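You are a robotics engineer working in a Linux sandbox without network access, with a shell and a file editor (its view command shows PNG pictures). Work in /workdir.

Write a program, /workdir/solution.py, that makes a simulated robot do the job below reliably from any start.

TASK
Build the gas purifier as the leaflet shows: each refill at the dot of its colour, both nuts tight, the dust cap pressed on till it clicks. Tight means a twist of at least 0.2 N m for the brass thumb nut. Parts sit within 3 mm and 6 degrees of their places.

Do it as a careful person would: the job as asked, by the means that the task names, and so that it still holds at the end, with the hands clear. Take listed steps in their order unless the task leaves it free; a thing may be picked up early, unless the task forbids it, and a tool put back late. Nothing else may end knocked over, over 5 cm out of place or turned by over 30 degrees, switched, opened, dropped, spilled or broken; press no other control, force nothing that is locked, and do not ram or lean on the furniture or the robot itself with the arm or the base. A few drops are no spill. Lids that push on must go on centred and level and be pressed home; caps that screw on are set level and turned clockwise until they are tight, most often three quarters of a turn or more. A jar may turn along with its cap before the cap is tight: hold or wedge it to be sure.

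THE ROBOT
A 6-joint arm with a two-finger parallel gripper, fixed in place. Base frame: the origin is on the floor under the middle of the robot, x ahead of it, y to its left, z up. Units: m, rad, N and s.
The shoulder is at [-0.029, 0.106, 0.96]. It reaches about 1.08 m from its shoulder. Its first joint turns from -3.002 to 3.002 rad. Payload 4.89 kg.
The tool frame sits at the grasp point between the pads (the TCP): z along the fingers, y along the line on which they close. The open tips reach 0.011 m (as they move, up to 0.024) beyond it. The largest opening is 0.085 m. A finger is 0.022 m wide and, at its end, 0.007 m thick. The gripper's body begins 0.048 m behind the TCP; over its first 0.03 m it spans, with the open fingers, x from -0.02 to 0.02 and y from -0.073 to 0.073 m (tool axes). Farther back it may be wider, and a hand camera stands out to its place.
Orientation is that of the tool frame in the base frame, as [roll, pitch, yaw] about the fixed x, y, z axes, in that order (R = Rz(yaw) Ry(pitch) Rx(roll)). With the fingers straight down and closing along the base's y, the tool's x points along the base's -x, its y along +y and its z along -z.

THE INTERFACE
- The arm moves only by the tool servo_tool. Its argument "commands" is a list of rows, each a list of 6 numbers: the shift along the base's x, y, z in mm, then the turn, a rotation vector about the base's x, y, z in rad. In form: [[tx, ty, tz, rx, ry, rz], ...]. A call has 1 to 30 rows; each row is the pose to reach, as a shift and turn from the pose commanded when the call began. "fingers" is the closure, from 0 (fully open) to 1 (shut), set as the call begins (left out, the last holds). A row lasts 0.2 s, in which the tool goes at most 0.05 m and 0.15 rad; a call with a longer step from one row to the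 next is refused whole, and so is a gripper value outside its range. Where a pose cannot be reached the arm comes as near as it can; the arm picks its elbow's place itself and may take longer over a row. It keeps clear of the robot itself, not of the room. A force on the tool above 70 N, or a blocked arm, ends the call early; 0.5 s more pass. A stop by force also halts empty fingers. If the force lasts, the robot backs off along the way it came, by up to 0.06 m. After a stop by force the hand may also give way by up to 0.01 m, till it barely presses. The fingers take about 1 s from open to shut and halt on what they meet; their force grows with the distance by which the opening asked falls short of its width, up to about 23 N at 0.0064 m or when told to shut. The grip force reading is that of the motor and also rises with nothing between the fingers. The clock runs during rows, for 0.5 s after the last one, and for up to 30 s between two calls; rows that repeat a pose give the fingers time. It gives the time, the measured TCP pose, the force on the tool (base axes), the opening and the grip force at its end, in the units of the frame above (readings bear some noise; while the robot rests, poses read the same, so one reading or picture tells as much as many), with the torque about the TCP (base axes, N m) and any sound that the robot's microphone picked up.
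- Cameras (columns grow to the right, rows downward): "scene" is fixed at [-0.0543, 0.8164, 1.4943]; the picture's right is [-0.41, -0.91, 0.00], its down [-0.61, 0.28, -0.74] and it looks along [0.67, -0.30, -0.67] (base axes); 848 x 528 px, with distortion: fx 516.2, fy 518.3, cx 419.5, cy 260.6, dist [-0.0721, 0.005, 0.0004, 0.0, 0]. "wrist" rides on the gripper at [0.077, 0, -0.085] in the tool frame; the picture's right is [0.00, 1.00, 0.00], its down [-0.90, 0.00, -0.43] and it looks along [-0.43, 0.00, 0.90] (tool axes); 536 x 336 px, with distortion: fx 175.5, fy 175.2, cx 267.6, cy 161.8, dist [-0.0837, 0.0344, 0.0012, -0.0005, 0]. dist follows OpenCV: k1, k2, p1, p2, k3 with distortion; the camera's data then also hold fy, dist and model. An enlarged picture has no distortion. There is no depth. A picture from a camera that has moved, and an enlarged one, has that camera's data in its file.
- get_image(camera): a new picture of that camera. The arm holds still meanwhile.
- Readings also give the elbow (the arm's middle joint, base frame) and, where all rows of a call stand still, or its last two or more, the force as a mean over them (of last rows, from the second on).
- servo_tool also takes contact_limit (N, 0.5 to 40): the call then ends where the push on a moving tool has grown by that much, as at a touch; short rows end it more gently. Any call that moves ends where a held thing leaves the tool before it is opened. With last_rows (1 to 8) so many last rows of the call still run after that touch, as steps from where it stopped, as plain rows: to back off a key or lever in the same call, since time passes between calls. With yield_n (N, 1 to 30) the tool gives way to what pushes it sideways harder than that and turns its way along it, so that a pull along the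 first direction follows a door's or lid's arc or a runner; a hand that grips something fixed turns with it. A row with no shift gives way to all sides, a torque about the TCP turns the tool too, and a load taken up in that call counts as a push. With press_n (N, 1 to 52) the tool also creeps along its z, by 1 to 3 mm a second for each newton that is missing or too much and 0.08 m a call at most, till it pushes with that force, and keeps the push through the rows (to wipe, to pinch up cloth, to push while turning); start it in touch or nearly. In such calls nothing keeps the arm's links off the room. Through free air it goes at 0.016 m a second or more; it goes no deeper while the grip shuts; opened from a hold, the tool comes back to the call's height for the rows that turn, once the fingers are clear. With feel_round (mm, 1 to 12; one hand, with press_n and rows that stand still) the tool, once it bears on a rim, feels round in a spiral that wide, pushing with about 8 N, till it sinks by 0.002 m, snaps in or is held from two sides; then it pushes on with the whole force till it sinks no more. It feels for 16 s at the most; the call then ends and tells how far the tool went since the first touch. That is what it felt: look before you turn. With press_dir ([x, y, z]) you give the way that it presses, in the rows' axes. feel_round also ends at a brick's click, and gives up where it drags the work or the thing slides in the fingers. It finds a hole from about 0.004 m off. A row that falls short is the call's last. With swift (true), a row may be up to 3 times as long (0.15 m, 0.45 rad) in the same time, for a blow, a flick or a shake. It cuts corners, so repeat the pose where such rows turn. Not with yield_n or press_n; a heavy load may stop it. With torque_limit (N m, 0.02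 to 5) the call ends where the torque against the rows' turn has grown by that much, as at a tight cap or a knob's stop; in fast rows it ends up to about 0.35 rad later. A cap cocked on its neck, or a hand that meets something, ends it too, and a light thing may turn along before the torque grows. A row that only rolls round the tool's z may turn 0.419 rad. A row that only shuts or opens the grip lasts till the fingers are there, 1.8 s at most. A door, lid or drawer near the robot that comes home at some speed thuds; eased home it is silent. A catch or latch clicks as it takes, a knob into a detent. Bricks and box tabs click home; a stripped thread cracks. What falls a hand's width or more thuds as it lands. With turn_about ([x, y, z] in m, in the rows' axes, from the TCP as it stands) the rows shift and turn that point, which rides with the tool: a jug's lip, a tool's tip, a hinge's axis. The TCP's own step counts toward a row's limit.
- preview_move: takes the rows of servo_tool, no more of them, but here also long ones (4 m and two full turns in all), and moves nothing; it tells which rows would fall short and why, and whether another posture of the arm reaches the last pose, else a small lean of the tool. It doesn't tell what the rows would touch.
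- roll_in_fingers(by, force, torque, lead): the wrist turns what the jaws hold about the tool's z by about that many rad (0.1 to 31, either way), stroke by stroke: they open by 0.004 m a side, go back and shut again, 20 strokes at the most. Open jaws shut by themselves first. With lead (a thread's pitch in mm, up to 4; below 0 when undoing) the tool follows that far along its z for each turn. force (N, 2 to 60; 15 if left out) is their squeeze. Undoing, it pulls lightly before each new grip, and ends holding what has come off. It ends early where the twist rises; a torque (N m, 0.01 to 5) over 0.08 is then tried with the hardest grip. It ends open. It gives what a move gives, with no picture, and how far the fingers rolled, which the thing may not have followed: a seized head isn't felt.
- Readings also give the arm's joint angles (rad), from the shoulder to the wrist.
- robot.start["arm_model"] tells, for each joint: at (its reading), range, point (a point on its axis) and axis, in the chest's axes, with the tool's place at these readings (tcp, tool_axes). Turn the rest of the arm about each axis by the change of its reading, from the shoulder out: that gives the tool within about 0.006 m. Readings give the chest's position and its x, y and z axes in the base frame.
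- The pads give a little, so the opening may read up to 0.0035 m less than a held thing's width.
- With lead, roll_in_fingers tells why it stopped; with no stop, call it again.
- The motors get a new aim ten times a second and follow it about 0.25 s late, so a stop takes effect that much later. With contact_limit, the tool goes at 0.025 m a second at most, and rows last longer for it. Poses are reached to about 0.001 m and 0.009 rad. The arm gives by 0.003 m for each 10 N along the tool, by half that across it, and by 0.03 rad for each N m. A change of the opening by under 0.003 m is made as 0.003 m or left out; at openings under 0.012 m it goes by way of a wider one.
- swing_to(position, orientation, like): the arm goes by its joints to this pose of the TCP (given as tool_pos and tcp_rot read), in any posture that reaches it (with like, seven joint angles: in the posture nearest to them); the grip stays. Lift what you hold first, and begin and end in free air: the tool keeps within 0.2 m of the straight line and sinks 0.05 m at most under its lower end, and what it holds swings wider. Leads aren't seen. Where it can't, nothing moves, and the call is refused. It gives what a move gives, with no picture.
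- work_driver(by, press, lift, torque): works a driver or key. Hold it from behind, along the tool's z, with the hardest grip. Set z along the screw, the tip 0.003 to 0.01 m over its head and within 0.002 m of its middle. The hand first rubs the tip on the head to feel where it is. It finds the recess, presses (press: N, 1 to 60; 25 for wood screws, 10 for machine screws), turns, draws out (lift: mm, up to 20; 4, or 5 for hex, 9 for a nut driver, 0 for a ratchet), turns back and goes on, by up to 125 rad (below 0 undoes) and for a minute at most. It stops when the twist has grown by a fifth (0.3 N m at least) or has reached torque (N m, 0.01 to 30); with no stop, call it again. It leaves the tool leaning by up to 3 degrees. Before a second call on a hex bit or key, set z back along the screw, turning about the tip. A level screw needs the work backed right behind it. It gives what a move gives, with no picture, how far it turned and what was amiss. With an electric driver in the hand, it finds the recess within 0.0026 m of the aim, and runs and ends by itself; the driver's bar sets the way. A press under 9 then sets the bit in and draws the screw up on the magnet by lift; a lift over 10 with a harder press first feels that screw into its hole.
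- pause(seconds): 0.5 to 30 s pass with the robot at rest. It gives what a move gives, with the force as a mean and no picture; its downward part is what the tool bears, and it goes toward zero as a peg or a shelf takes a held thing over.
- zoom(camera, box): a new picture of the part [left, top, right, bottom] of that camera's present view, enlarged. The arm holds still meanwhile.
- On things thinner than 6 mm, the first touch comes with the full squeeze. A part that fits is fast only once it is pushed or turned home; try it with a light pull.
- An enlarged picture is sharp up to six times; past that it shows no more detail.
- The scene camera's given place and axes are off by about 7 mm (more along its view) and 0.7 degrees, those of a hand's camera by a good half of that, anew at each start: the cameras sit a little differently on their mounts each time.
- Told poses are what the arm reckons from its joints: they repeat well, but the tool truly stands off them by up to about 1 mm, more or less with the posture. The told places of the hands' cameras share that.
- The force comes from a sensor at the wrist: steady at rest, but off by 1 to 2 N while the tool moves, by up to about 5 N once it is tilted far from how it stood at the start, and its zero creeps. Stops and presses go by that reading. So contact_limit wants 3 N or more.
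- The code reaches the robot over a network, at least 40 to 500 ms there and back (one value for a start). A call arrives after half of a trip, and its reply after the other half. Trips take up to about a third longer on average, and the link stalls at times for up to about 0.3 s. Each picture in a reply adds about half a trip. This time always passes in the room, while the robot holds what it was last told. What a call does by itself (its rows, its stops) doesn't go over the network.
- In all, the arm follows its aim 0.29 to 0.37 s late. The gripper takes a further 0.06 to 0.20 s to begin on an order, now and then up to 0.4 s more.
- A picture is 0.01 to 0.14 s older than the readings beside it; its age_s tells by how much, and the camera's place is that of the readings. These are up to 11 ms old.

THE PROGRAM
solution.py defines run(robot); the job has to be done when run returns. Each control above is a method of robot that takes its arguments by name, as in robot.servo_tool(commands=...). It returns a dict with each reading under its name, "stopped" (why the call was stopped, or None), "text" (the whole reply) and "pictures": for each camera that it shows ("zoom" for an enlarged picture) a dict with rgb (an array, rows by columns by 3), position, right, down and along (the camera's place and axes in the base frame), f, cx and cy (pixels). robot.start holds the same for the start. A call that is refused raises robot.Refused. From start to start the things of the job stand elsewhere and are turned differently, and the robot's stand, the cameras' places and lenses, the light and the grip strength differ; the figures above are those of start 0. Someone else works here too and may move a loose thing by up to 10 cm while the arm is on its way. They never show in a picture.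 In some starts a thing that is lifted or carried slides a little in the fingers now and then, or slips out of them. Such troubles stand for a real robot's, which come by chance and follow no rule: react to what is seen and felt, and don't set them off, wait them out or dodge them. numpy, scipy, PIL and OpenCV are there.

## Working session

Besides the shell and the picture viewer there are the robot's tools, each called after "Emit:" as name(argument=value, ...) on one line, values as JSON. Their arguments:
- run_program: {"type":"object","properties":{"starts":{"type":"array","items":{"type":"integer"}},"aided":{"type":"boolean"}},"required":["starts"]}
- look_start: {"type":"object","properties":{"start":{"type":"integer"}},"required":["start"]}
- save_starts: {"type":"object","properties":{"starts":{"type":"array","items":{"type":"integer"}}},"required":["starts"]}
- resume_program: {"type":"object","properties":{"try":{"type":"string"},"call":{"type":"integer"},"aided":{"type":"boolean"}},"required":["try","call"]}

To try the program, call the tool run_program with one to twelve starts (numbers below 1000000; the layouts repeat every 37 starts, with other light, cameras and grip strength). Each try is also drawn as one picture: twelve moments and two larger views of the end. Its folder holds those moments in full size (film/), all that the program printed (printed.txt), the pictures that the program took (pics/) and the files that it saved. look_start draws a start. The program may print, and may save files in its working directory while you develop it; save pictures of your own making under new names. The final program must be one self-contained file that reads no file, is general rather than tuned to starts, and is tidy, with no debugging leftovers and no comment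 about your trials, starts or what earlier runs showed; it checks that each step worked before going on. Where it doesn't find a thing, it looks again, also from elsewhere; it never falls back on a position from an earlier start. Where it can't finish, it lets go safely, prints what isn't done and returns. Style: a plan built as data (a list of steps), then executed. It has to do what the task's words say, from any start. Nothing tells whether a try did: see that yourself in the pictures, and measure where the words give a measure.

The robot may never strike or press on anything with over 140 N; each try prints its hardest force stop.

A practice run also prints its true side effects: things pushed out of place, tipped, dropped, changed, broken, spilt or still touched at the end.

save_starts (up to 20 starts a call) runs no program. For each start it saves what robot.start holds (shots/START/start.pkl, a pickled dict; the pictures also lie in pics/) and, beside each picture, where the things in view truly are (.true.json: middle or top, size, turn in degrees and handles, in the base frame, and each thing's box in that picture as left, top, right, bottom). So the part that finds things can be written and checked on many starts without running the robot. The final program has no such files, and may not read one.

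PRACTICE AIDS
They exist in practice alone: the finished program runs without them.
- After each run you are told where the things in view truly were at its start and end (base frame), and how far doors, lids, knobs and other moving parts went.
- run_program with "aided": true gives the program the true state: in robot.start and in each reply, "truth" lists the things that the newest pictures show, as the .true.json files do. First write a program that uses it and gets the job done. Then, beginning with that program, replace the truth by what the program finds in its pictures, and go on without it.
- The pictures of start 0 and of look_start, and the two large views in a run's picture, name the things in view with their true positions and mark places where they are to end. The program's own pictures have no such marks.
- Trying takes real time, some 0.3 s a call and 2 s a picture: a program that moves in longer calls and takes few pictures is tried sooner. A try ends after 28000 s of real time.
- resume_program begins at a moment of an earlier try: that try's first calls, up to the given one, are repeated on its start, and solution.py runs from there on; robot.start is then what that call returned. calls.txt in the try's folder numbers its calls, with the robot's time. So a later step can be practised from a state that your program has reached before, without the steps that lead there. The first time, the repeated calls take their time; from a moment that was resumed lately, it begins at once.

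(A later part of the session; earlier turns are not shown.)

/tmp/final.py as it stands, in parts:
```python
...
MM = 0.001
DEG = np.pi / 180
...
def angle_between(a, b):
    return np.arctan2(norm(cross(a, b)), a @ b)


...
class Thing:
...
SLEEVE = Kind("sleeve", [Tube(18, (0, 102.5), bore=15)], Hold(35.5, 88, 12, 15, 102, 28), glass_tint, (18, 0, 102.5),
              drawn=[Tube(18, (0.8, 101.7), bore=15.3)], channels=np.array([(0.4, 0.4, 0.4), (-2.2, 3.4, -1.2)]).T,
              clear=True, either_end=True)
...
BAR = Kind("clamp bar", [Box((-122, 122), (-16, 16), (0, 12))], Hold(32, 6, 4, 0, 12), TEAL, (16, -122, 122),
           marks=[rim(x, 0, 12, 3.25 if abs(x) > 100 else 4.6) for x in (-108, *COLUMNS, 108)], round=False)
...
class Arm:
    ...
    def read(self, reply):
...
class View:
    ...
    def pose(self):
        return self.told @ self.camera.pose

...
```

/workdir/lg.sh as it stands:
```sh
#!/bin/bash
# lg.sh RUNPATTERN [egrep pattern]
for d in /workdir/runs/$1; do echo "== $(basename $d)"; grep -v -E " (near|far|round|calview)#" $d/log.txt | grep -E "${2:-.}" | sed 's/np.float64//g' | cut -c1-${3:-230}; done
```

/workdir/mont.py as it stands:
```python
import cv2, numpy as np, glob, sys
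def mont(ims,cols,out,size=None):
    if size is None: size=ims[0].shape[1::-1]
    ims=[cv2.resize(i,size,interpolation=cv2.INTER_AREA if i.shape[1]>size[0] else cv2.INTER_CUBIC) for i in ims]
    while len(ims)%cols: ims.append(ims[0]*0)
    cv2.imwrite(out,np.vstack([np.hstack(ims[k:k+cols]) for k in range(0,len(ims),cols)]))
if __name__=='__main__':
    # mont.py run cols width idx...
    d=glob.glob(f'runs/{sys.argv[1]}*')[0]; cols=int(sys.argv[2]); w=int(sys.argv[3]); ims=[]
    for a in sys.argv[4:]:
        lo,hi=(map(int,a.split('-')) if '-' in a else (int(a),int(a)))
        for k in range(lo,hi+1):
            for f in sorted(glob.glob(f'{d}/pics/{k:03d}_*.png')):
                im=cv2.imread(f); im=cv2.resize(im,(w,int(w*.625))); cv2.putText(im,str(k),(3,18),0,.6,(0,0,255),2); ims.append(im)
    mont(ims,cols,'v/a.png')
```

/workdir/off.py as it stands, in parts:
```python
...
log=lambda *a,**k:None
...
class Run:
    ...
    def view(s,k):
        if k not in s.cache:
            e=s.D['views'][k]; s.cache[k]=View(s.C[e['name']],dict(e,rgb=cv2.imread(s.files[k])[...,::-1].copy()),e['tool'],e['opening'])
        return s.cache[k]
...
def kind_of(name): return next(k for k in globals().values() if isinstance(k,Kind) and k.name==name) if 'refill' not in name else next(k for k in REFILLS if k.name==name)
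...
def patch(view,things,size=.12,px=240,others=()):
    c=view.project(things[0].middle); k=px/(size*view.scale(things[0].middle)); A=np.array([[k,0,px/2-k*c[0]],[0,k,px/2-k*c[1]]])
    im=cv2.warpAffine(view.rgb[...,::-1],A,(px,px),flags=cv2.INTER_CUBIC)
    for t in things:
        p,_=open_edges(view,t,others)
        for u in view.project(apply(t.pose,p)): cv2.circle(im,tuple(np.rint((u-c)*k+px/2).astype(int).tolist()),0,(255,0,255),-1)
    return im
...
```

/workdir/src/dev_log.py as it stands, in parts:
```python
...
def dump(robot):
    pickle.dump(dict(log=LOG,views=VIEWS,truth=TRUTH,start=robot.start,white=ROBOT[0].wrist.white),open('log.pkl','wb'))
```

Emit:
run_program(starts=[14,24,11,1], aided=true)

```text
start 14: the program ran to its end; ended at 1474 s after 777 calls; force stops 0; side effects: none; picture: runs/049_start14/film.png
truly, at the start (base frame, m): purifier base middle [0.622, 0.541, 0.838], turned -45.0 degrees; red seal ring middle [0.281, 0.729, 0.768], turned -46.0 degrees; bronze frit middle [0.332, 0.778, 0.768], turned -46.0 degrees; blue moisture refill middle [0.614, 0.726, 0.762], turned -98.0 degrees; clear sleeve middle [0.839, 0.566, 0.801], turned 12.0 degrees; sleeve head middle [0.786, 0.453, 0.772], turned -140.0 degrees; red seal ring middle [0.333, 0.675, 0.768], turned -46.0 degrees; bronze frit middle [0.384, 0.723, 0.768], turned -46.0 degrees; green oxygen refill middle [0.347, 0.913, 0.762], turned 42.0 degrees; clear sleeve middle [0.756, 0.543, 0.801], turned 112.0 degrees; sleeve head middle [0.863, 0.369, 0.772], turned -45.0 degrees; red seal ring middle [0.385, 0.621, 0.768], turned -46.0 degrees; bronze frit middle [0.436, 0.669, 0.768], turned -46.0 degrees; black hydrocarbon refill middle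 [0.436, 0.815, 0.794], turned 41.0 degrees; clear sleeve middle [0.953, 0.477, 0.767], turned 135.0 degrees; sleeve head middle [0.877, 0.29, 0.772], turned -45.0 degrees
truly, at the end (base frame, m): purifier base middle [0.622, 0.541, 0.838], turned -45.0 degrees; red seal ring middle [0.672, 0.496, 0.779], turned -60.0 degrees; bronze frit middle [0.672, 0.496, 0.795], turned -13.0 degrees; blue moisture refill middle [0.587, 0.58, 0.836], turned -164.0 degrees; clear sleeve middle [0.63, 0.538, 0.833], turned -44.0 degrees; sleeve head middle [0.587, 0.581, 0.889], turned -6.0 degrees; red seal ring middle [0.629, 0.538, 0.779], turned -121.0 degrees; bronze frit middle [0.63, 0.538, 0.795], turned -63.0 degrees; green oxygen refill middle [0.63, 0.538, 0.836], turned 29.0 degrees; clear sleeve middle [0.587, 0.581, 0.833], turned 167.0 degrees; sleeve head middle [0.672, 0.496, 0.889], turned -140.0 degrees; red seal ring middle [0.587, 0.58, 0.779], turned -89.0 degrees; bronze frit middle [0.587, 0.581, 0.795], turned -101.0 degrees; black hydrocarbon refill middle [0.671, 0.496, 0.836], turned -24.0 degrees; clear sleeve middle [0.672, 0.495, 0.833], turned -41.0 degrees; sleeve head middle [0.63, 0.538, 0.889], turned -39.0 degrees
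all done

start 24: the program ran to its end; ended at 1434 s after 776 calls; force stops 0; side effects: none; picture: runs/049_start24/film.png
truly, at the start (base frame, m): purifier base middle [0.494, 0.573, 0.838], turned -44.0 degrees; red seal ring middle [0.148, 0.735, 0.768], turned -45.0 degrees; bronze frit middle [0.198, 0.785, 0.768], turned -45.0 degrees; blue moisture refill middle [0.477, 0.754, 0.762], turned 97.0 degrees; clear sleeve middle [0.602, 0.611, 0.801], turned -140.0 degrees; sleeve head middle [0.644, 0.455, 0.772], turned -118.0 degrees; red seal ring middle [0.201, 0.682, 0.768], turned -45.0 degrees; bronze frit middle [0.251, 0.732, 0.768], turned -45.0 degrees; green oxygen refill middle [0.241, 0.877, 0.794], turned 65.0 degrees; clear sleeve middle [0.662, 0.572, 0.801], turned 92.0 degrees; sleeve head middle [0.682, 0.343, 0.772], turned -45.0 degrees; red seal ring middle [0.254, 0.629, 0.768], turned -45.0 degrees; bronze frit middle [0.304, 0.679, 0.768], turned -45.0 degrees; black hydrocarbon refill middle [0.402, 0.838, 0.767], turned -60.0 degrees; clear sleeve middle [0.818, 0.322, 0.809], turned 58.0 degrees; sleeve head middle [0.735, 0.29, 0.772], turned -45.0 degrees
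truly, at the end (base frame, m): purifier base middle [0.494, 0.573, 0.838], turned -44.0 degrees; red seal ring middle [0.544, 0.528, 0.779], turned -58.0 degrees; bronze frit middle [0.545, 0.528, 0.795], turned -18.0 degrees; blue moisture refill middle [0.457, 0.611, 0.836], turned 45.0 degrees; clear sleeve middle [0.458, 0.612, 0.833], turned -84.0 degrees; sleeve head middle [0.544, 0.528, 0.889], turned -122.0 degrees; red seal ring middle [0.501, 0.57, 0.779], turned -115.0 degrees; green oxygen refill middle [0.501, 0.569, 0.836], turned 41.0 degrees; clear sleeve middle [0.545, 0.528, 0.833], turned 58.0 degrees; sleeve head middle [0.458, 0.611, 0.889], turned 32.0 degrees; red seal ring middle [0.458, 0.611, 0.779], turned -42.0 degrees; black hydrocarbon refill middle [0.544, 0.528, 0.836], turned 175.0 degrees; clear sleeve middle [0.501, 0.569, 0.833], turned 54.0 degrees; sleeve head middle [0.501, 0.569, 0.889], turned 31.0 degrees; teal clamp bar middle [0.501, 0.57, 0.903], turned -44.0 degrees; brass thumb nut middle [0.423, 0.645, 0.917], turned -45.0 degrees
black refill at its dot: the black refill is not where it was seen
clamp bar over the studs: the fingers did not close on the clamp bar
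all done

start 11: the program ran to its end; ended at 1915 s after 816 calls; force stops 0; side effects: none; picture: runs/049_start11/film.png
truly, at the start (base frame, m): purifier base middle [0.464, 0.527, 0.838], turned -64.0 degrees; red seal ring middle [0.145, 0.725, 0.768], turned -44.0 degrees; bronze frit middle [0.193, 0.776, 0.768], turned -44.0 degrees; blue moisture refill middle [0.396, 0.803, 0.786], turned -97.0 degrees; clear sleeve middle [0.619, 0.596, 0.801], turned 88.0 degrees; sleeve head middle [0.629, 0.396, 0.772], turned -45.0 degrees; red seal ring middle [0.199, 0.674, 0.768], turned -44.0 degrees; bronze frit middle [0.247, 0.724, 0.768], turned -44.0 degrees; green oxygen refill middle [0.268, 0.877, 0.794], turned -17.0 degrees; clear sleeve middle [0.799, 0.457, 0.801], turned 117.0 degrees; sleeve head middle [0.682, 0.343, 0.772], turned -45.0 degrees; red seal ring middle [0.253, 0.622, 0.768], turned -44.0 degrees; bronze frit middle [0.301, 0.672, 0.768], turned -44.0 degrees; black hydrocarbon refill middle [0.35, 0.879, 0.762], turned -38.0 degrees; clear sleeve middle [0.903, 0.374, 0.768], turned -85.0 degrees; sleeve head middle [0.731, 0.321, 0.772], turned -45.0 degrees
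truly, at the end (base frame, m): purifier base middle [0.464, 0.527, 0.838], turned -64.0 degrees; red seal ring middle [0.496, 0.468, 0.779], turned -85.0 degrees; bronze frit middle [0.47, 0.521, 0.795], turned -84.0 degrees; blue moisture refill middle [0.444, 0.575, 0.836], turned -30.0 degrees; clear sleeve middle [0.444, 0.575, 0.833], turned 124.0 degrees; sleeve head middle [0.444, 0.575, 0.889], turned 62.0 degrees; red seal ring middle [0.47, 0.521, 0.779], turned -133.0 degrees; bronze frit middle [0.496, 0.467, 0.795], turned 58.0 degrees; green oxygen refill middle [0.47, 0.521, 0.836], turned -116.0 degrees; clear sleeve middle [0.47, 0.521, 0.833], turned 173.0 degrees; sleeve head middle [0.47, 0.521, 0.889], turned 21.0 degrees; red seal ring middle [0.443, 0.575, 0.779], turned -40.0 degrees; bronze frit middle [0.443, 0.575, 0.795], turned -43.0 degrees; black hydrocarbon refill middle [0.497, 0.468, 0.836], turned 66.0 degrees; clear sleeve middle [0.496, 0.468, 0.833], turned -166.0 degrees; sleeve head middle [0.496, 0.467, 0.889], turned 10.0 degrees
frit at the green dot: stopped in row 5: the held thing left the tool; the commanded pose is now the measured one
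black refill at its dot: the black refill is not where it was seen
sleeve head at the black dot: the sleeve head is not where it was seen
all done

start 1: the program ran to its end; ended at 1764 s after 726 calls; force stops 0; side effects: none; picture: runs/049_start1/film.png
truly, at the start (base frame, m): purifier base middle [0.61, 0.444, 0.838], turned 62.0 degrees; red seal ring middle [0.29, 0.66, 0.768], turned -46.0 degrees; bronze frit middle [0.34, 0.709, 0.768], turned -46.0 degrees; blue moisture refill middle [0.527, 0.649, 0.794], turned 17.0 degrees; clear sleeve middle [0.781, 0.565, 0.801], turned -138.0 degrees; sleeve head middle [0.771, 0.325, 0.772], turned -45.0 degrees; red seal ring middle [0.342, 0.606, 0.768], turned -46.0 degrees; bronze frit middle [0.393, 0.655, 0.768], turned -46.0 degrees; green oxygen refill middle [0.463, 0.77, 0.794], turned 170.0 degrees; clear sleeve middle [0.964, 0.375, 0.801], turned -93.0 degrees; sleeve head middle [0.824, 0.272, 0.772], turned -45.0 degrees; red seal ring middle [0.395, 0.552, 0.768], turned -46.0 degrees; bronze frit middle [0.445, 0.601, 0.768], turned -46.0 degrees; black hydrocarbon refill middle [0.48, 0.711, 0.794], turned -70.0 degrees; clear sleeve middle [0.919, 0.302, 0.809], turned 71.0 degrees; sleeve head middle [0.877, 0.219, 0.772], turned -45.0 degrees
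truly, at the end (base frame, m): purifier base middle [0.609, 0.443, 0.838], turned 62.0 degrees; red seal ring middle [0.639, 0.504, 0.779], turned -66.0 degrees; bronze frit middle [0.639, 0.503, 0.795], turned -87.0 degrees; blue moisture refill middle [0.582, 0.398, 0.836], turned 68.0 degrees; clear sleeve middle [0.61, 0.452, 0.833], turned -67.0 degrees; sleeve head middle [0.581, 0.399, 0.889], turned 87.0 degrees; red seal ring middle [0.611, 0.451, 0.779], turned -25.0 degrees; bronze frit middle [0.61, 0.451, 0.795], turned 19.0 degrees; green oxygen refill middle [0.61, 0.451, 0.836], turned 179.0 degrees; clear sleeve middle [0.639, 0.504, 0.833], turned -8.0 degrees; sleeve head middle [0.61, 0.452, 0.889], turned 116.0 degrees; red seal ring middle [0.581, 0.398, 0.779], turned 79.0 degrees; bronze frit middle [0.582, 0.398, 0.795], turned -6.0 degrees; black hydrocarbon refill middle [0.639, 0.504, 0.836], turned -28.0 degrees; clear sleeve middle [0.581, 0.399, 0.833], turned -27.0 degrees; sleeve head middle [0.638, 0.504, 0.889], turned 97.0 degrees
all done
```

```bash
cd /workdir; ./lg.sh '049_*' 'TROUBLE|FAILED|stage|shov|unhook|not found|feel|heard|roll|nut#|top ' 150 | grep -v "top -\?[01]\." | cut -c1-150
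```

```text
== 049_start1
 118.3 heard heard: snap
 389.1 feel 0.0, 1.0]] | stopped in row 8: it sank and bears again, or is held from two sides; the commanded pose is now the measured one
 434.3 feel 0]] | stopped in row 8: it sank and bears again, or is held from two sides; the commanded pose is now the measured one
 479.2 feel 0]] | stopped in row 8: it sank and bears again, or is held from two sides; the commanded pose is now the measured one
 707.9 stage ((0.002171782947843616), -45, [45, 45], (1.0), array([454., 459., 749.]), array([-2.51471863,  0.        , 14.8697184 ]))
 939.5 feel 0]] | stopped in row 8: it sank and bears again, or is held from two sides; the commanded pose is now the measured one
 985.1 nut#185 0.80 [-107.51 33.12 163.93] [-108.30 34.19 221.46]
1055.4 roll None 0]] | fingers rolled: 20.42 | strokes: 7 [-0.05 0.05 0.02] 40.50
1056.4 nut#186 0.78 [-106.38 34.23 160.47] [-107.78 34.70 185.66]
1121.8 roll None 0]] | fingers rolled: 15.708 | strokes: 6 [-0.07 0.14 0.04] 39.10
1123.5 nut#187 0.71 [-106.56 34.31 157.88] [-107.83 34.78 185.56]
1195.5 roll None 0]] | fingers rolled: 6.877 | strokes: 8 [0.04 0.04 0.02] 39.50
1197.1 nut#188 0.75 [-108.70 34.55 158.23] [-107.37 34.35 186.46]
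1273.2 roll None 0]] | fingers rolled: 10.42 | strokes: 9 [0.01 0.03 0.01] 39.50
1274.8 nut#189 0.79 [-107.79 35.11 157.38] [-107.54 34.03 186.86]
1349.8 roll None 0]] | fingers rolled: 9.372 | strokes: 9 [0.03 0.02 0.01] 39.50
1351.5 nut#190 0.80 [-107.65 35.06 157.04] [-107.50 34.39 186.96]
1368.1 roll the twist at the wrist rose to the torque asked for 0]] | fingers rolled: 0.576 | strokes: 2 | stopped: the twist at the wrist rose to the
1369.8 nut#191 0.71 [-107.27 35.24 157.47] [-107.25 36.24 186.86]
1380.3 stage ((0.5664457748724465), 90, [0, 0], (1.5834772729150792e-16), array([622., 215., 770.]), array([-1.73472348e-15,  0.00000000e+00,  2.01586
1414.0 stage ((0.001274392718117691), 45, [43, 45], (1.0), array([613., 215., 757.]), array([-1.73472348e-15,  0.00000000e+00,  1.71586642e+01]))
1470.8 nut#210 0.81 [108.24 33.23 164.73] [108.18 33.68 221.52]
1541.0 roll None 0]] | fingers rolled: 20.246 | strokes: 7 [0.07 0.06 0.01] 40.50
1542.6 nut#211 0.75 [109.53 34.59 160.61] [108.68 34.64 184.22]
1607.8 roll None 0]] | fingers rolled: 15.708 | strokes: 6 [0.09 0.08 0.00] 39.50
1609.5 nut#212 0.72 [109.52 34.50 157.95] [108.37 34.58 185.92]
1673.6 roll None 0]] | fingers rolled: 5.201 | strokes: 7 [0.08 0.06 0.02] 39.50
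1675.3 nut#213 0.96 [106.62 32.97 159.18] [108.32 34.89 186.72]
1738.6 roll the twist at the wrist rose to the torque asked for 0]] | fingers rolled: 5.725 | strokes: 8 | stopped: the twist at the wrist rose to the
1740.2 nut#214 0.84 [107.93 33.13 158.58] [108.45 34.85 186.92]
1744.1 nut#215 0.81 [-107.69 32.81 158.47] [-107.83 33.76 221.52]
1759.5 roll the twist at the wrist rose to the torque asked for 0]] | fingers rolled: 0.14 | strokes: 2 | stopped: the twist at the wrist rose to the 
1761.2 nut#216 0.83 [-108.26 32.67 158.77] [-108.15 32.67 187.02]
== 049_start11
 134.6 heard heard: snap
 518.1 TROUBLE stopped in row 5: the held thing left the tool; the commanded pose is now the measured one
 774.3 feel 1, -0.0002, 1.0]]
 783.6 top -2.63 [-0.50 1.70 1.20]
 793.8 stage ((9.17081495834725), 55, [35, 55], (1.0), array([344., 455., 751.]), array([-3.95113986,  0.        , 23.21555074]))
 799.4 TROUBLE the black refill is not where it was seen
 822.1 stage ((13.552795332628362), -120, [32, 30], (1.6653345369377348e-16), array([324., 493., 763.]), array([-1.65839468,  0.        , 25.61902576]
 862.0 stage ((0.21266564935105933), -45, [45, 45], (1.0), array([317., 501., 751.]), array([-4.28248558,  0.        , 17.62649407]))
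1041.0 feel 0]] | stopped in row 8: it sank and bears again, or is held from two sides; the commanded pose is now the measured one
1074.2 feel 2, -0.0001, 1.0]]
1107.9 feel 1, -0.0001, 1.0]]
1127.3 stage ((5.055135619301002), 45, [46, 45], (1.0), array([744.,  88., 751.]), array([-11.98097039,   0.        ,  29.36540742]))
1320.4 TROUBLE the sleeve head is not where it was seen
1476.6 nut#233 0.97 [-108.47 33.68 164.19] [-108.33 34.33 221.64]
1545.9 roll None 0]] | fingers rolled: 17.977 | strokes: 7 [-0.03 -0.07 -0.02] 39.30
1547.8 nut#234 0.89 [-107.13 33.84 162.03] [-107.88 33.21 184.94]
1613.2 roll None 0]] | fingers rolled: 15.708 | strokes: 6 [-0.15 -0.14 -0.03] 39.30
1615.1 nut#235 0.94 [-107.17 33.95 159.86] [-106.89 32.94 184.34]
1653.1 roll the twist at the wrist rose to the torque asked for 0]] | fingers rolled: 4.433 | strokes: 4 | stopped: the twist at the wrist rose to the
1655.0 nut#236 0.97 [-108.50 33.31 158.61] [-107.52 33.26 187.54]
1699.4 nut#245 0.92 [107.89 33.35 165.05] [107.99 33.80 221.95]
1768.8 roll None 0]] | fingers rolled: 18.326 | strokes: 7 [-0.17 -0.09 -0.05] 40.70
1770.7 nut#246 0.94 [109.03 33.40 162.42] [108.26 33.00 183.95]
1835.6 roll None 0]] | fingers rolled: 15.708 | strokes: 6 [-0.08 -0.09 -0.01] 40.70
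1837.5 nut#247 0.95 [109.18 33.45 160.10] [108.76 32.42 184.65]
1885.0 roll the twist at the wrist rose to the torque asked for 0]] | fingers rolled: 3.979 | strokes: 5 | stopped: the twist at the wrist rose to the
1886.9 nut#248 0.90 [108.11 32.42 158.99] [108.58 32.95 186.15]
1892.7 nut#249 0.94 [-108.43 33.46 158.54] [-108.10 33.26 221.35]
1908.7 roll the twist at the wrist rose to the torque asked for 0]] | fingers rolled: 0.0 | strokes: 2 | stopped: the twist at the wrist rose to the t
1910.6 nut#250 0.95 [-108.37 33.61 158.62] [-107.56 33.44 187.35]
== 049_start14
 109.7 heard heard: snap
 383.8 top -2.14 [0.60 0.80 2.70]
 459.0 stage ((4.136920020496902), -90, [12, 0], (1.6653345369377348e-16), array([374., 543., 763.]), array([ 0.        ,  0.        , 19.11900849]))
 488.4 stage ((0.23946236551856087), -45, [45, 45], (1.0000000000000002), array([443., 511., 751.]), array([-4.28248558,  0.        , 17.62649407]))
 550.2 top -2.62 [0.50 0.20 0.70]
 558.0 stage ((5.269596936010047), 105, [19, 15], (1.1102230246251565e-16), array([537., 487., 763.]), array([ 1.5570691 ,  0.        , 22.29934698]))
 587.8 stage ((0.025880056802953903), 45, [45, 45], (0.9999999999999999), array([450., 503., 751.]), array([ 4.28248558,  0.        , 17.62649407]))
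 677.0 top -2.60 [0.30 -0.30 1.20]
 731.3 stage ((0.028798817807137), -45, [45, 45], (1.0), array([506., 460., 751.]), array([-2.51471863,  0.        , 14.8697184 ]))
 800.0 stage ((1.2664359401069667), 55, [35, 55], (1.0), array([562., 403., 751.]), array([ 4.11708276,  0.        , 13.52517524]))
1046.9 nut#212 0.94 [-108.01 33.62 164.31] [-107.85 34.32 221.00]
1114.3 roll None 0]] | fingers rolled: 18.326 | strokes: 7 [0.01 0.13 0.01] 39.30
1115.8 nut#213 0.96 [-107.77 34.17 161.74] [-107.85 33.75 185.70]
1179.8 roll None 0]] | fingers rolled: 15.708 | strokes: 6 [-0.15 0.10 0.00] 39.60
1181.3 nut#214 0.96 [-107.74 34.11 159.15] [-107.78 33.54 186.10]
1217.6 roll the twist at the wrist rose to the torque asked for 0]] | fingers rolled: 3.979 | strokes: 4 | stopped: the twist at the wrist rose to the
1219.1 nut#215 0.94 [-107.86 33.59 158.44] [-107.64 33.82 185.80]
1248.5 nut#224 0.93 [107.57 33.60 165.06] [107.85 34.12 221.63]
1316.7 roll None 0]] | fingers rolled: 18.675 | strokes: 7 [-0.06 0.12 0.01] 39.90
1318.1 nut#225 0.89 [108.22 34.31 162.07] [108.14 34.12 184.13]
1381.9 roll None 0]] | fingers rolled: 15.708 | strokes: 6 [-0.03 0.10 -0.02] 39.30
1383.4 nut#226 0.89 [108.02 34.50 159.53] [107.92 34.19 183.93]
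1418.8 roll the twist at the wrist rose to the torque asked for 0]] | fingers rolled: 3.543 | strokes: 4 | stopped: the twist at the wrist rose to the
1420.2 nut#227 0.96 [107.64 34.01 158.71] [108.06 33.91 186.63]
1423.9 nut#228 0.95 [-108.45 33.80 159.27] [-108.10 33.46 221.23]
1469.4 roll the twist at the wrist rose to the torque asked for 0]] | fingers rolled: 5.952 | strokes: 6 | stopped: the twist at the wrist rose to the
1470.9 nut#229 0.95 [-108.04 34.21 159.03] [-107.96 34.02 186.73]
== 049_start24
 110.5 heard heard: snap
 387.6 feel 0]] | stopped in row 8: it sank and bears again, or is held from two sides; the commanded pose is now the measured one
 470.3 stage ((0.40472409556233035), -90, [0, 0], (5.551115123125783e-17), array([470., 414., 762.]), array([ 0.        ,  0.        , 14.84400849]))
 499.7 stage ((0.21944211869119395), -45, [45, 45], (1.0000000000000002), array([471., 378., 750.]), array([-4.28248558,  0.        , 17.62649407]))
 591.7 top -2.04 [0.20 0.60 1.30]
 598.9 stage ((11.085248257229987), -35, [56, 35], (1.0), array([479., 372., 750.]), array([ 3.43543108,  0.        , 28.39719606]))
 608.2 TROUBLE the black refill is not where it was seen
 625.9 stage ((15.928312864248475), -90, [24, 0], (5.551115123125783e-17), array([470., 414., 762.]), array([-11.6       ,   0.        ,  19.11900849]
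 657.8 stage ((0.23040463374966005), -45, [45, 45], (1.0), array([469., 392., 750.]), array([-4.28248558,  0.        , 17.62649407]))
 958.4 TROUBLE the fingers did not close on the clamp bar
1037.2 nut#217 0.92 [-108.41 33.85 164.31] [-108.02 34.48 221.84]
1105.2 roll None 0]] | fingers rolled: 18.326 | strokes: 7 [-0.12 0.06 -0.02] 40.40
1106.7 nut#218 0.93 [-107.60 33.87 161.49] [-107.54 33.56 184.04]
1170.4 roll None 0]] | fingers rolled: 15.708 | strokes: 6 [-0.17 0.07 -0.01] 40.40
1171.9 nut#219 0.91 [-107.75 33.95 159.33] [-108.17 33.92 184.24]
1208.8 roll the twist at the wrist rose to the torque asked for 0]] | fingers rolled: 4.084 | strokes: 4 | stopped: the twist at the wrist rose to the
1210.3 nut#220 0.89 [-108.20 33.45 158.50] [-107.76 33.49 186.24]
1239.4 nut#229 0.92 [107.83 33.89 165.44] [108.17 34.23 221.30]
1306.2 roll None 0]] | fingers rolled: 18.5 | strokes: 7 [-0.15 0.07 -0.02] 39.60
1307.7 nut#230 0.89 [108.52 34.47 162.30] [108.16 33.95 184.70]
1371.9 roll None 0]] | fingers rolled: 15.708 | strokes: 6 [-0.13 0.06 -0.01] 40.00
1373.4 nut#231 0.93 [108.34 34.21 159.57] [107.81 34.03 185.70]
1409.8 roll the twist at the wrist rose to the torque asked for 0]] | fingers rolled: 3.7 | strokes: 4 | stopped: the twist at the wrist rose to the t
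1411.2 nut#232 0.94 [107.87 34.39 158.89] [108.03 34.09 186.60]
1414.8 nut#233 0.90 [-107.85 34.27 158.98] [-108.25 34.24 221.50]
1429.9 roll the twist at the wrist rose to the torque asked for 0]] | fingers rolled: 0.157 | strokes: 2 | stopped: the twist at the wrist rose to the
1431.4 nut#234 0.96 [-108.10 34.48 159.23] [-107.90 33.88 186.80]
```

View /workdir/runs/049_start11/film.png

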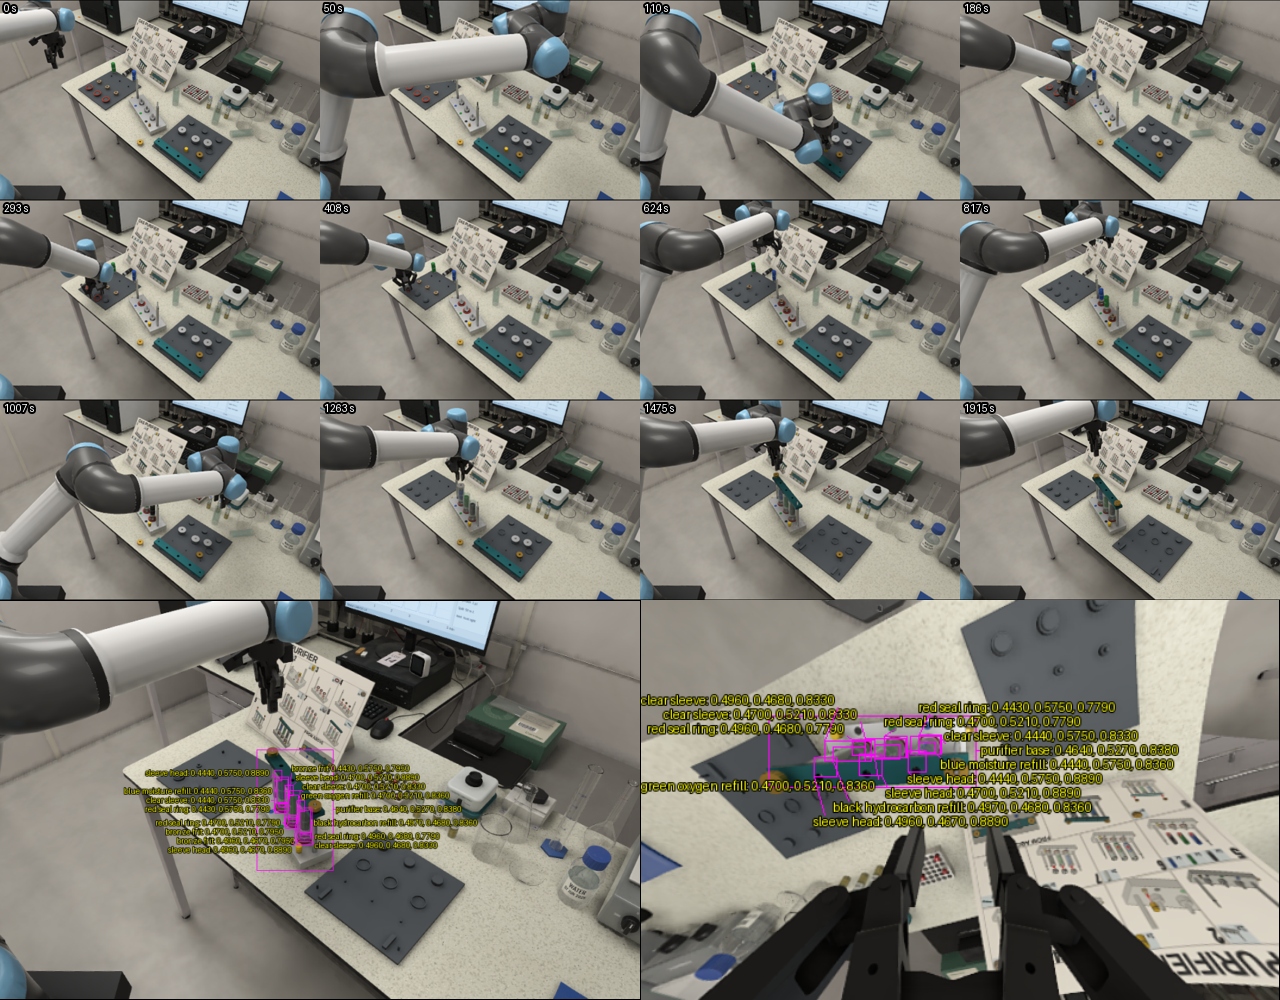

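```bash
cd /workdir; ./lg.sh 049_start11 . 170 | awk '$1>785 && $1<835' | grep -v round; ./lg.sh 049_start11 . 170 | awk '$1>1300 && $1<1345' | grep -v round;  ./lg.sh 049_start24 . 170 | awk '($1>592 && $1<640) || ($1>940 && $1<1000)' | grep -v round; cat show.py
```

```text
 785.1 STEP 9 black refill at its dot call 409
 793.8 spot black refill [((0.89), array([363., 896., 763.]), 90)]
 793.8 tumbled 1 [362.73 896.13 762.68]
 793.8 seek#130 black refill 1 [12.91 18.08 0.89] 0.09 90.00
 793.8 stage ((9.17081495834725), 55, [35, 55], (1.0), array([344., 455., 751.]), array([-3.95113986,  0.        , 23.21555074]))
 799.4 hover#132 0.37 0.20 [0.45 1.32 -0.13]
 799.4 TROUBLE the black refill is not where it was seen
 812.2 spot black refill [((1.05), array([353., 883., 762.]), 90)]
 822.1 spot black refill [((0.92), array([353., 884., 763.]), 90)]
 822.1 tumbled 1 [353.38 883.80 762.62]
 822.1 seek#137 black refill 1 [0.28 0.68 0.63] 0.02 90.00
 822.1 stage ((13.552795332628362), -120, [32, 30], (1.6653345369377348e-16), array([324., 493., 763.]), array([-1.65839468,  0.        , 25.61902576]))
 827.7 hover#139 0.40 0.39 [-0.58 0.54 -0.25]
 832.7 down 0.00
 834.4 grip 23.50 28.30 [0.30 2.40 0.60]
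1305.7 top -0.56 [-0.80 0.50 1.30]
1307.1 STEP 15 sleeve head at the black dot call 658
1315.3 spot sleeve head [((1.51), array([732., 321., 774.]), 0)]
1315.3 ends 33.37 -52.95
1315.3 tumbled 1.14 [731.78 321.13 773.81]
1315.3 seek#204 sleeve head 1.14 [0.10 0.47 -0.36] 9.21 0.00
1315.3 carry 0.75 0 -40
1320.4 hover#206 0.05 0.15 [-0.01 -0.67 -0.01]
1320.4 TROUBLE the sleeve head is not where it was seen
1333.2 spot sleeve head [((1.68), array([755., 375., 773.]), 0)]
1341.4 spot sleeve head [((1.62), array([754., 375., 774.]), 0)]
1341.4 ends 34.98 -53.65
1341.4 tumbled 1.26 [754.37 375.47 773.86]
1341.4 seek#211 sleeve head 1.26 [-0.32 0.14 0.45] 9.26 0.00
1341.4 carry 0.62 0 -40
 592.7 STEP 9 black refill at its dot call 401
 598.9 spot black refill [((0.85), array([415., 847., 768.]), 90)]
 598.9 tumbled 1 [415.17 847.15 767.82]
 598.9 seek#123 black refill 1 [4.94 3.55 3.22] 5.94 90.00
 598.9 stage ((11.085248257229987), -35, [56, 35], (1.0), array([479., 372., 750.]), array([ 3.43543108,  0.        , 28.39719606]))
 608.2 hover#125 0.29 0.71 [0.92 0.81 -0.21]
 608.2 TROUBLE the black refill is not where it was seen
 619.5 spot black refill [((1.03), array([410., 844., 764.]), 90)]
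 625.9 spot black refill [((0.92), array([408., 843., 765.]), 90)]
 625.9 tumbled 1 [407.98 842.96 764.77]
 625.9 seek#130 black refill 1 [-2.13 -1.24 0.69] 2.89 90.00
 625.9 stage ((15.928312864248475), -90, [24, 0], (5.551115123125783e-17), array([470., 414., 762.]), array([-11.6       ,   0.        ,  19.11900849]))
 631.8 hover#132 0.49 0.60 [1.25 1.79 0.14]
 634.9 down 0.00
 636.2 grip 23.70 29.40 [-0.40 0.30 -0.60]
 940.5 STEP 16 clamp bar over the studs call 641
 946.2 spot clamp bar [((1.21), array([649., 161., 764.]), 4)]
 946.2 tumbled 1 [649.23 160.60 763.77]
 946.2 seek#196 clamp bar 1 [-1.31 -0.71 -3.03] 6.52 4.20
 946.2 carry 1.94 0 180
 951.3 hover#198 0.43 0.72 [-0.86 0.44 -0.45]
 953.8 down 2.79
 956.9 grip 0.00 20.50 [0.00 0.80 1.60]
 958.4 TROUBLE the fingers did not close on the clamp bar
 967.6 spot clamp bar [((1.46), array([642., 151., 760.]), 0)]
 973.0 spot clamp bar [((1.69), array([642., 152., 759.]), 9)]
 973.0 tumbled 1 [642.30 151.96 759.31]
 973.0 seek#203 clamp bar 1 [0.65 1.05 -0.53] 0.93 8.78
 973.0 carry 12.54 0 180
 976.9 hover#205 0.88 0.80 [0.02 0.76 -0.40]
 979.6 down 0.00
 980.9 grip 32.80 30.10 [1.40 1.70 1.10]
 987.0 base#206 1.00 [1.00 1.00 1.00] [-0.21 0.01 0.01] -0.19
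 987.0 load#207 0.76 [0.76 0.48 0.47 0.35 0.31 0.14] [0.15 -0.13 0.05] [-0.01 -0.72 0.08] 32.80
 990.0 load#208 0.80 [0.80 0.49 0.47 0.26 0.26 0.22] [-0.04 -0.22 0.04] [-0.02 -0.69 0.11] 32.80
 991.9 miss 0.83 0.11
 993.0 miss 0.81 0.34
 994.0 miss 1.05 0.83
 995.1 miss 0.72 0.52
 996.2 miss 1.87 1.07
 996.2 lined [-0.77 0.93 32.52]
 999.9 lower [-0.52 0.00 0.76] [0.40 1.50 -2.00] [-0.30 0.02 0.01]
# show.py RUNPATTERN tag[,tag] [from] [to] [cols] : overlays of logged fits
exec(open('/workdir/off.py').read())
ims=[]; tags=sys.argv[2].split(','); lo=int(sys.argv[3]) if len(sys.argv)>3 else 0; hi=int(sys.argv[4]) if len(sys.argv)>4 else 9999; cols=int(sys.argv[5]) if len(sys.argv)>5 else 4
for d in sorted(glob.glob('/workdir/runs/'+sys.argv[1])):
    R=Run(d)
    for e in R.log:
        if e['tag'] in tags and lo<=e['view']<=hi:
            v=R.view(e['view']); T=[Thing(kind_of(n),p) for n,p in e['things']]
            im=draw(v,T,1); im=cv2.resize(im,(1920//cols,1200//cols),interpolation=cv2.INTER_AREA) if im.shape[1]!=1920//cols else im
            cv2.putText(im,'%d %s#%d'%(R.n,e['tag'],e['view']),(3,18),0,.6,(0,0,255),2); ims.append(im)
mont(ims,cols,'/workdir/v/a.png'); print(len(ims))
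```

```bash
cd /workdir; cat > v/t.py <<'EOF'
import os; os.chdir('/workdir')
exec(open('off.py').read())
ims=[]
for d,ks,sz in (('049_start11',(130,137),.16),('049_start24',(123,130),.16),('049_start24',(196,203),.33)):
    R=Run(d)
    for k in ks:
        e=[e for e in R.log if e['tag']=='seek' and e['view']==k][0]; t=Thing(kind_of(e['things'][0][0]),e['things'][0][1])
        ims+=[patch(R.view(k+j),[t],sz,300) for j in (-1,0,1)]
        e=[e for e in R.log if e['tag']=='hover' and e['view']==k+2][0]; t=Thing(kind_of(e['things'][0][0]),e['things'][0][1]); ims.append(patch(R.view(k+2),[t],sz,300))
mont(ims,4,'v/a.png')
EOF
timeout 300 python3 v/t.py
```

```text
(no output)
```

View /workdir/v/a.png

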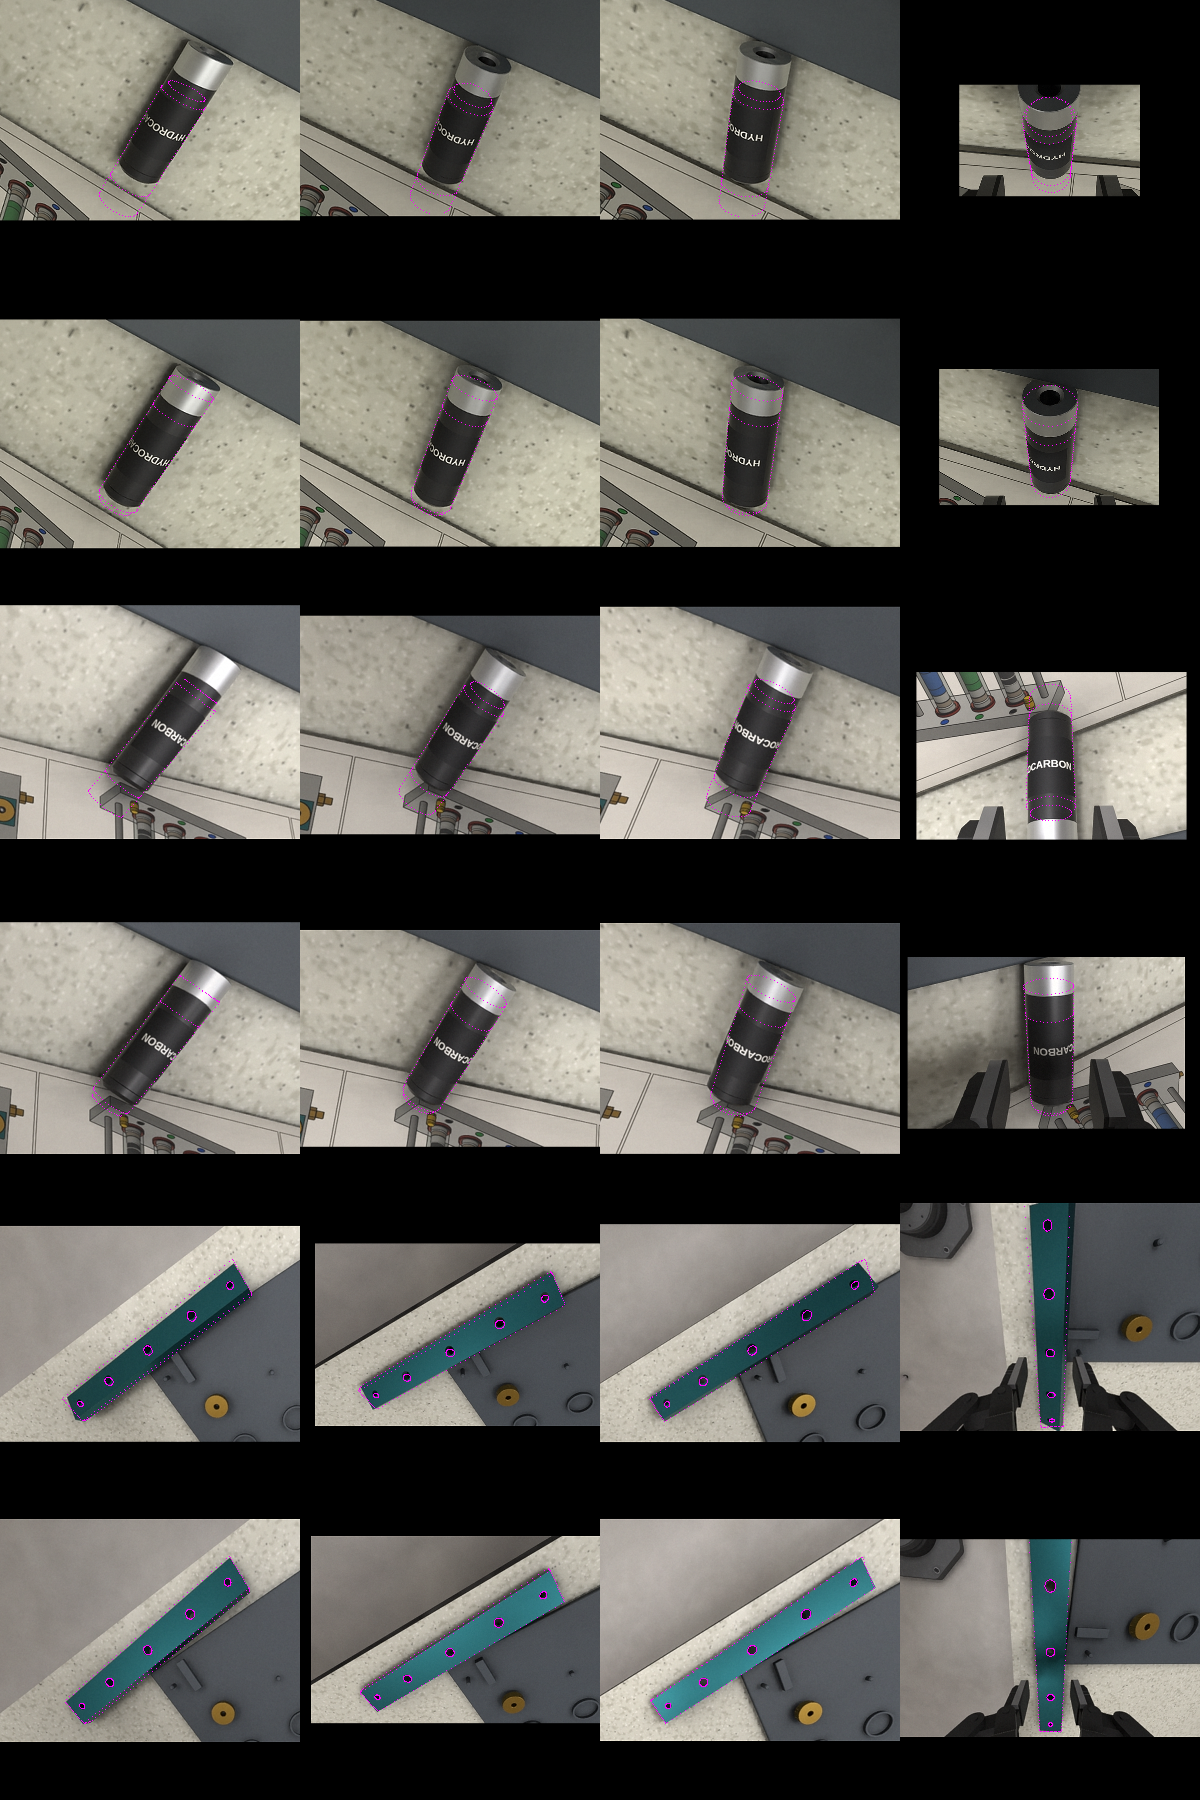

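```bash
cd /workdir; python3 - <<'EOF'
import json,glob
J=json.load(open(glob.glob('/workdir/shots/24/**/*scene.true.json',recursive=True)[0])); J=J if isinstance(J,list) else J['things']
for t in J:
    if 'refill' in t['name'] or 'clear' in t['name']: print(t)
EOF
cat > v/cases.py <<'EOF'
import os; os.chdir('/workdir')
exec(open('off.py').read())
C=[]
for dd in sorted(glob.glob('runs/04[0-9]_*')):
    if not os.path.exists(dd+'/log.pkl'): continue
    try: R=Run(dd[5:])
    except Exception as x: print(dd,x); continue
    if not hasattr(R,'base'): continue
    rounds=[x['view'] for x in R.log if x['tag']=='round']
    for e in R.log:
        if e['tag']=='seek' and all(e['view']+j in rounds for j in (-1,0,1)):
            t=Thing(kind_of(e['things'][0][0]),e['things'][0][1])
            if not t.kind.short and (not t.upright or t.kind is BAR):
                C.append((dd[5:],e['view'])); tr=[x for x in R.truth if x['name'].startswith(t.kind.name.split()[0]) and 'refill' in x['name'] or (t.kind is SLEEVE and x['name']=='clear sleeve')]
                d=min([np.array(x['middle'])-t.middle for x in tr],key=norm) if tr else np.zeros(3)
                print(dd[5:],e['view'],t.kind.name,'tilt',round(angle_between(Z,t.pose[:3,2])/DEG),'err',np.round(d/MM,1),'along',round(d@t.pose[:3,2]/MM,1))
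pickle.dump(C,open('v/cases.pkl','wb'))
EOF
timeout 500 python3 v/cases.py
```

```text
{'name': 'blue moisture refill', 'centre': [0.477, 0.754, 0.762], 'size': [0.024, 0.024, 0.072], 'yaw': 97.0, 'tilt': 90, 'foot_top_z': [0.745, 0.778], 'box': [454, 193, 482, 207]}
{'name': 'clear sleeve', 'centre': [0.602, 0.611, 0.801], 'size': [0.036, 0.036, 0.103], 'yaw': -140.0, 'tilt': 0, 'foot_top_z': [0.75, 0.853], 'box': [488, 210, 507, 253]}
{'name': 'green oxygen refill', 'centre': [0.241, 0.877, 0.794], 'size': [0.024, 0.024, 0.072], 'yaw': 65.0, 'tilt': 0, 'foot_top_z': [0.758, 0.83], 'box': [404, 138, 413, 163]}
{'name': 'clear sleeve', 'centre': [0.662, 0.572, 0.801], 'size': [0.036, 0.036, 0.103], 'yaw': 92.0, 'tilt': 0, 'foot_top_z': [0.75, 0.853], 'box': [507, 226, 529, 270]}
{'name': 'black hydrocarbon refill', 'centre': [0.402, 0.838, 0.767], 'size': [0.024, 0.024, 0.072], 'yaw': -60.0, 'tilt': 82, 'foot_top_z': [0.745, 0.788], 'box': [440, 170, 466, 183]}
{'name': 'clear sleeve', 'centre': [0.818, 0.322, 0.809], 'size': [0.036, 0.036, 0.103], 'yaw': 58.0, 'tilt': 0, 'foot_top_z': [0.758, 0.861], 'box': [547, 328, 579, 378]}Traceback (most recent call last):
  File "/workdir/v/cases.py", line 15, in <module>
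    d=min([np.array(x['middle'])-t.middle for x in tr],key=norm) if tr else np.zeros(3)
                    ~^^^^^^^^^^
KeyError: 'middle'
```

```bash
cd /workdir; sed -i "s/x\['middle'\]/x['centre']/" v/cases.py; timeout 500 python3 v/cases.py
```

```text
042_start12 137 green refill tilt 97 err [ 43.4 310.7  19.6] along -254.4
042_start12 206 clamp bar tilt 3 err [0. 0. 0.] along 0.0
042_start12 210 clamp bar tilt 0 err [0. 0. 0.] along 0.0
042_start12 213 clamp bar tilt 1 err [0. 0. 0.] along 0.0
042_start12 231 clamp bar tilt 2 err [0. 0. 0.] along 0.0
042_start16 193 clamp bar tilt 1 err [0. 0. 0.] along 0.0
042_start16 204 clamp bar tilt 1 err [0. 0. 0.] along 0.0
042_start16 207 clamp bar tilt 1 err [0. 0. 0.] along 0.0
042_start16 232 clamp bar tilt 2 err [0. 0. 0.] along 0.0
042_start2 199 clamp bar tilt 5 err [0. 0. 0.] along 0.0
042_start2 203 clamp bar tilt 5 err [0. 0. 0.] along 0.0
042_start2 206 clamp bar tilt 5 err [0. 0. 0.] along 0.0
042_start2 224 clamp bar tilt 6 err [0. 0. 0.] along 0.0
042_start7 185 clamp bar tilt 2 err [0. 0. 0.] along 0.0
042_start7 189 clamp bar tilt 2 err [0. 0. 0.] along 0.0
042_start7 192 clamp bar tilt 2 err [0. 0. 0.] along 0.0
042_start7 210 clamp bar tilt 2 err [0. 0. 0.] along 0.0
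043_start12 37 clamp bar tilt 0 err [0. 0. 0.] along 0.0
043_start12 55 clamp bar tilt 0 err [0. 0. 0.] along 0.0
043_start16 22 clamp bar tilt 1 err [0. 0. 0.] along 0.0
043_start2 22 clamp bar tilt 7 err [0. 0. 0.] along 0.0
043_start7 22 clamp bar tilt 8 err [0. 0. 0.] along 0.0
044_start11 122 green refill tilt 90 err [16.4  5.7 24.4] along -15.7
044_start11 135 black refill tilt 90 err [-3.9 -5.6  0. ] along -6.9
044_start11 140 black refill tilt 90 err [1.030e+01 4.146e+02 3.000e-01] along -360.0
044_start15 197 sleeve tilt 90 err [-0.2 -0.4  0.5] along 0.4
044_start15 210 sleeve tilt 90 err [-0.5 -0.2  0.9] along -0.4
044_start15 247 clamp bar tilt 1 err [0. 0. 0.] along 0.0
044_start6 271 sleeve tilt 90 err [-4.3 -1.3 -0.8] along 3.8
044_start6 274 sleeve tilt 90 err [-3.2 -1.4 -2.1] along 3.2
044_start6 465 clamp bar tilt 0 err [0. 0. 0.] along 0.0
044_start8 102 green refill tilt 90 err [-0.7  0.2  0.4] along 0.7
044_start8 107 green refill tilt 90 err [-1.402e+02  4.597e+02  4.000e-01] along -90.3
044_start8 120 black refill tilt 42 err [ 0.1 -0.4  0.6] along 0.2
044_start8 186 clamp bar tilt 1 err [0. 0. 0.] along 0.0
047_start14 153 blue refill tilt 90 err [ 1.9 -1.1 -0.1] along 2.0
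047_start14 158 blue refill tilt 90 err [ 2.216e+02  2.151e+02 -2.000e-01] along -93.9
047_start14 171 green refill tilt 90 err [ 1.9 -0.3 -0.2] along -1.5
047_start14 176 green refill tilt 90 err [-1.596e+02  4.448e+02  1.000e-01] along -56.6
047_start14 218 sleeve tilt 90 err [ 0.9 -1.7 -1.3] along 0.6
047_start14 342 clamp bar tilt 1 err [0. 0. 0.] along 0.0
047_start22 114 blue refill tilt 90 err [-0.4  0.2  0.7] along -0.5
047_start22 118 blue refill tilt 90 err [-36.1  80.6   0.7] along -84.2
047_start22 121 blue refill tilt 90 err [-36.1  80.5   0.6] along -83.9
047_start22 171 sleeve tilt 90 err [ 0.1  1.  -1.4] along 0.8
047_start22 226 clamp bar tilt 8 err [0. 0. 0.] along 0.0
047_start24 101 blue refill tilt 90 err [-0.9 -0.9  2.4] along -1.0
047_start4 178 clamp bar tilt 0 err [0. 0. 0.] along 0.0
049_start1 171 clamp bar tilt 0 err [0. 0. 0.] along 0.0
049_start11 130 black refill tilt 90 err [-12.7 -17.1  -0.7] along 21.3
049_start11 137 black refill tilt 90 err [-3.4 -4.8 -0.6] along -5.9
049_start11 142 black refill tilt 90 err [ 12.1 412.3   0.9] along -358.4
049_start11 175 sleeve tilt 90 err [-1.  -0.6 -0.2] along -1.0
049_start11 219 clamp bar tilt 0 err [0. 0. 0.] along 0.0
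049_start14 96 blue refill tilt 90 err [ 1.9 -1.3 -0.2] along 2.0
049_start14 101 blue refill tilt 90 err [221.8 214.5  -0.3] along -93.5
049_start14 114 green refill tilt 90 err [ 1.7 -0.4  0.1] along -1.5
049_start14 119 green refill tilt 90 err [-160.2  444.9    0.6] along -60.2
049_start14 161 sleeve tilt 90 err [ 0.1 -2.6 -1.1] along -1.8
049_start14 198 clamp bar tilt 0 err [0. 0. 0.] along 0.0
049_start24 97 blue refill tilt 90 err [ 0.1 -0.4  1.9] along 0.0
049_start24 102 blue refill tilt 90 err [ -0.7 374.2   1.3] along -366.9
049_start24 123 black refill tilt 90 err [-13.2  -9.1  -0.8] along 16.0
049_start24 130 black refill tilt 90 err [-6.  -5.   2.2] along -7.8
049_start24 135 black refill tilt 90 err [-75.9 442.8   6. ] along -449.0
049_start24 196 clamp bar tilt 4 err [0. 0. 0.] along 0.0
049_start24 203 clamp bar tilt 9 err [0. 0. 0.] along 0.0
```

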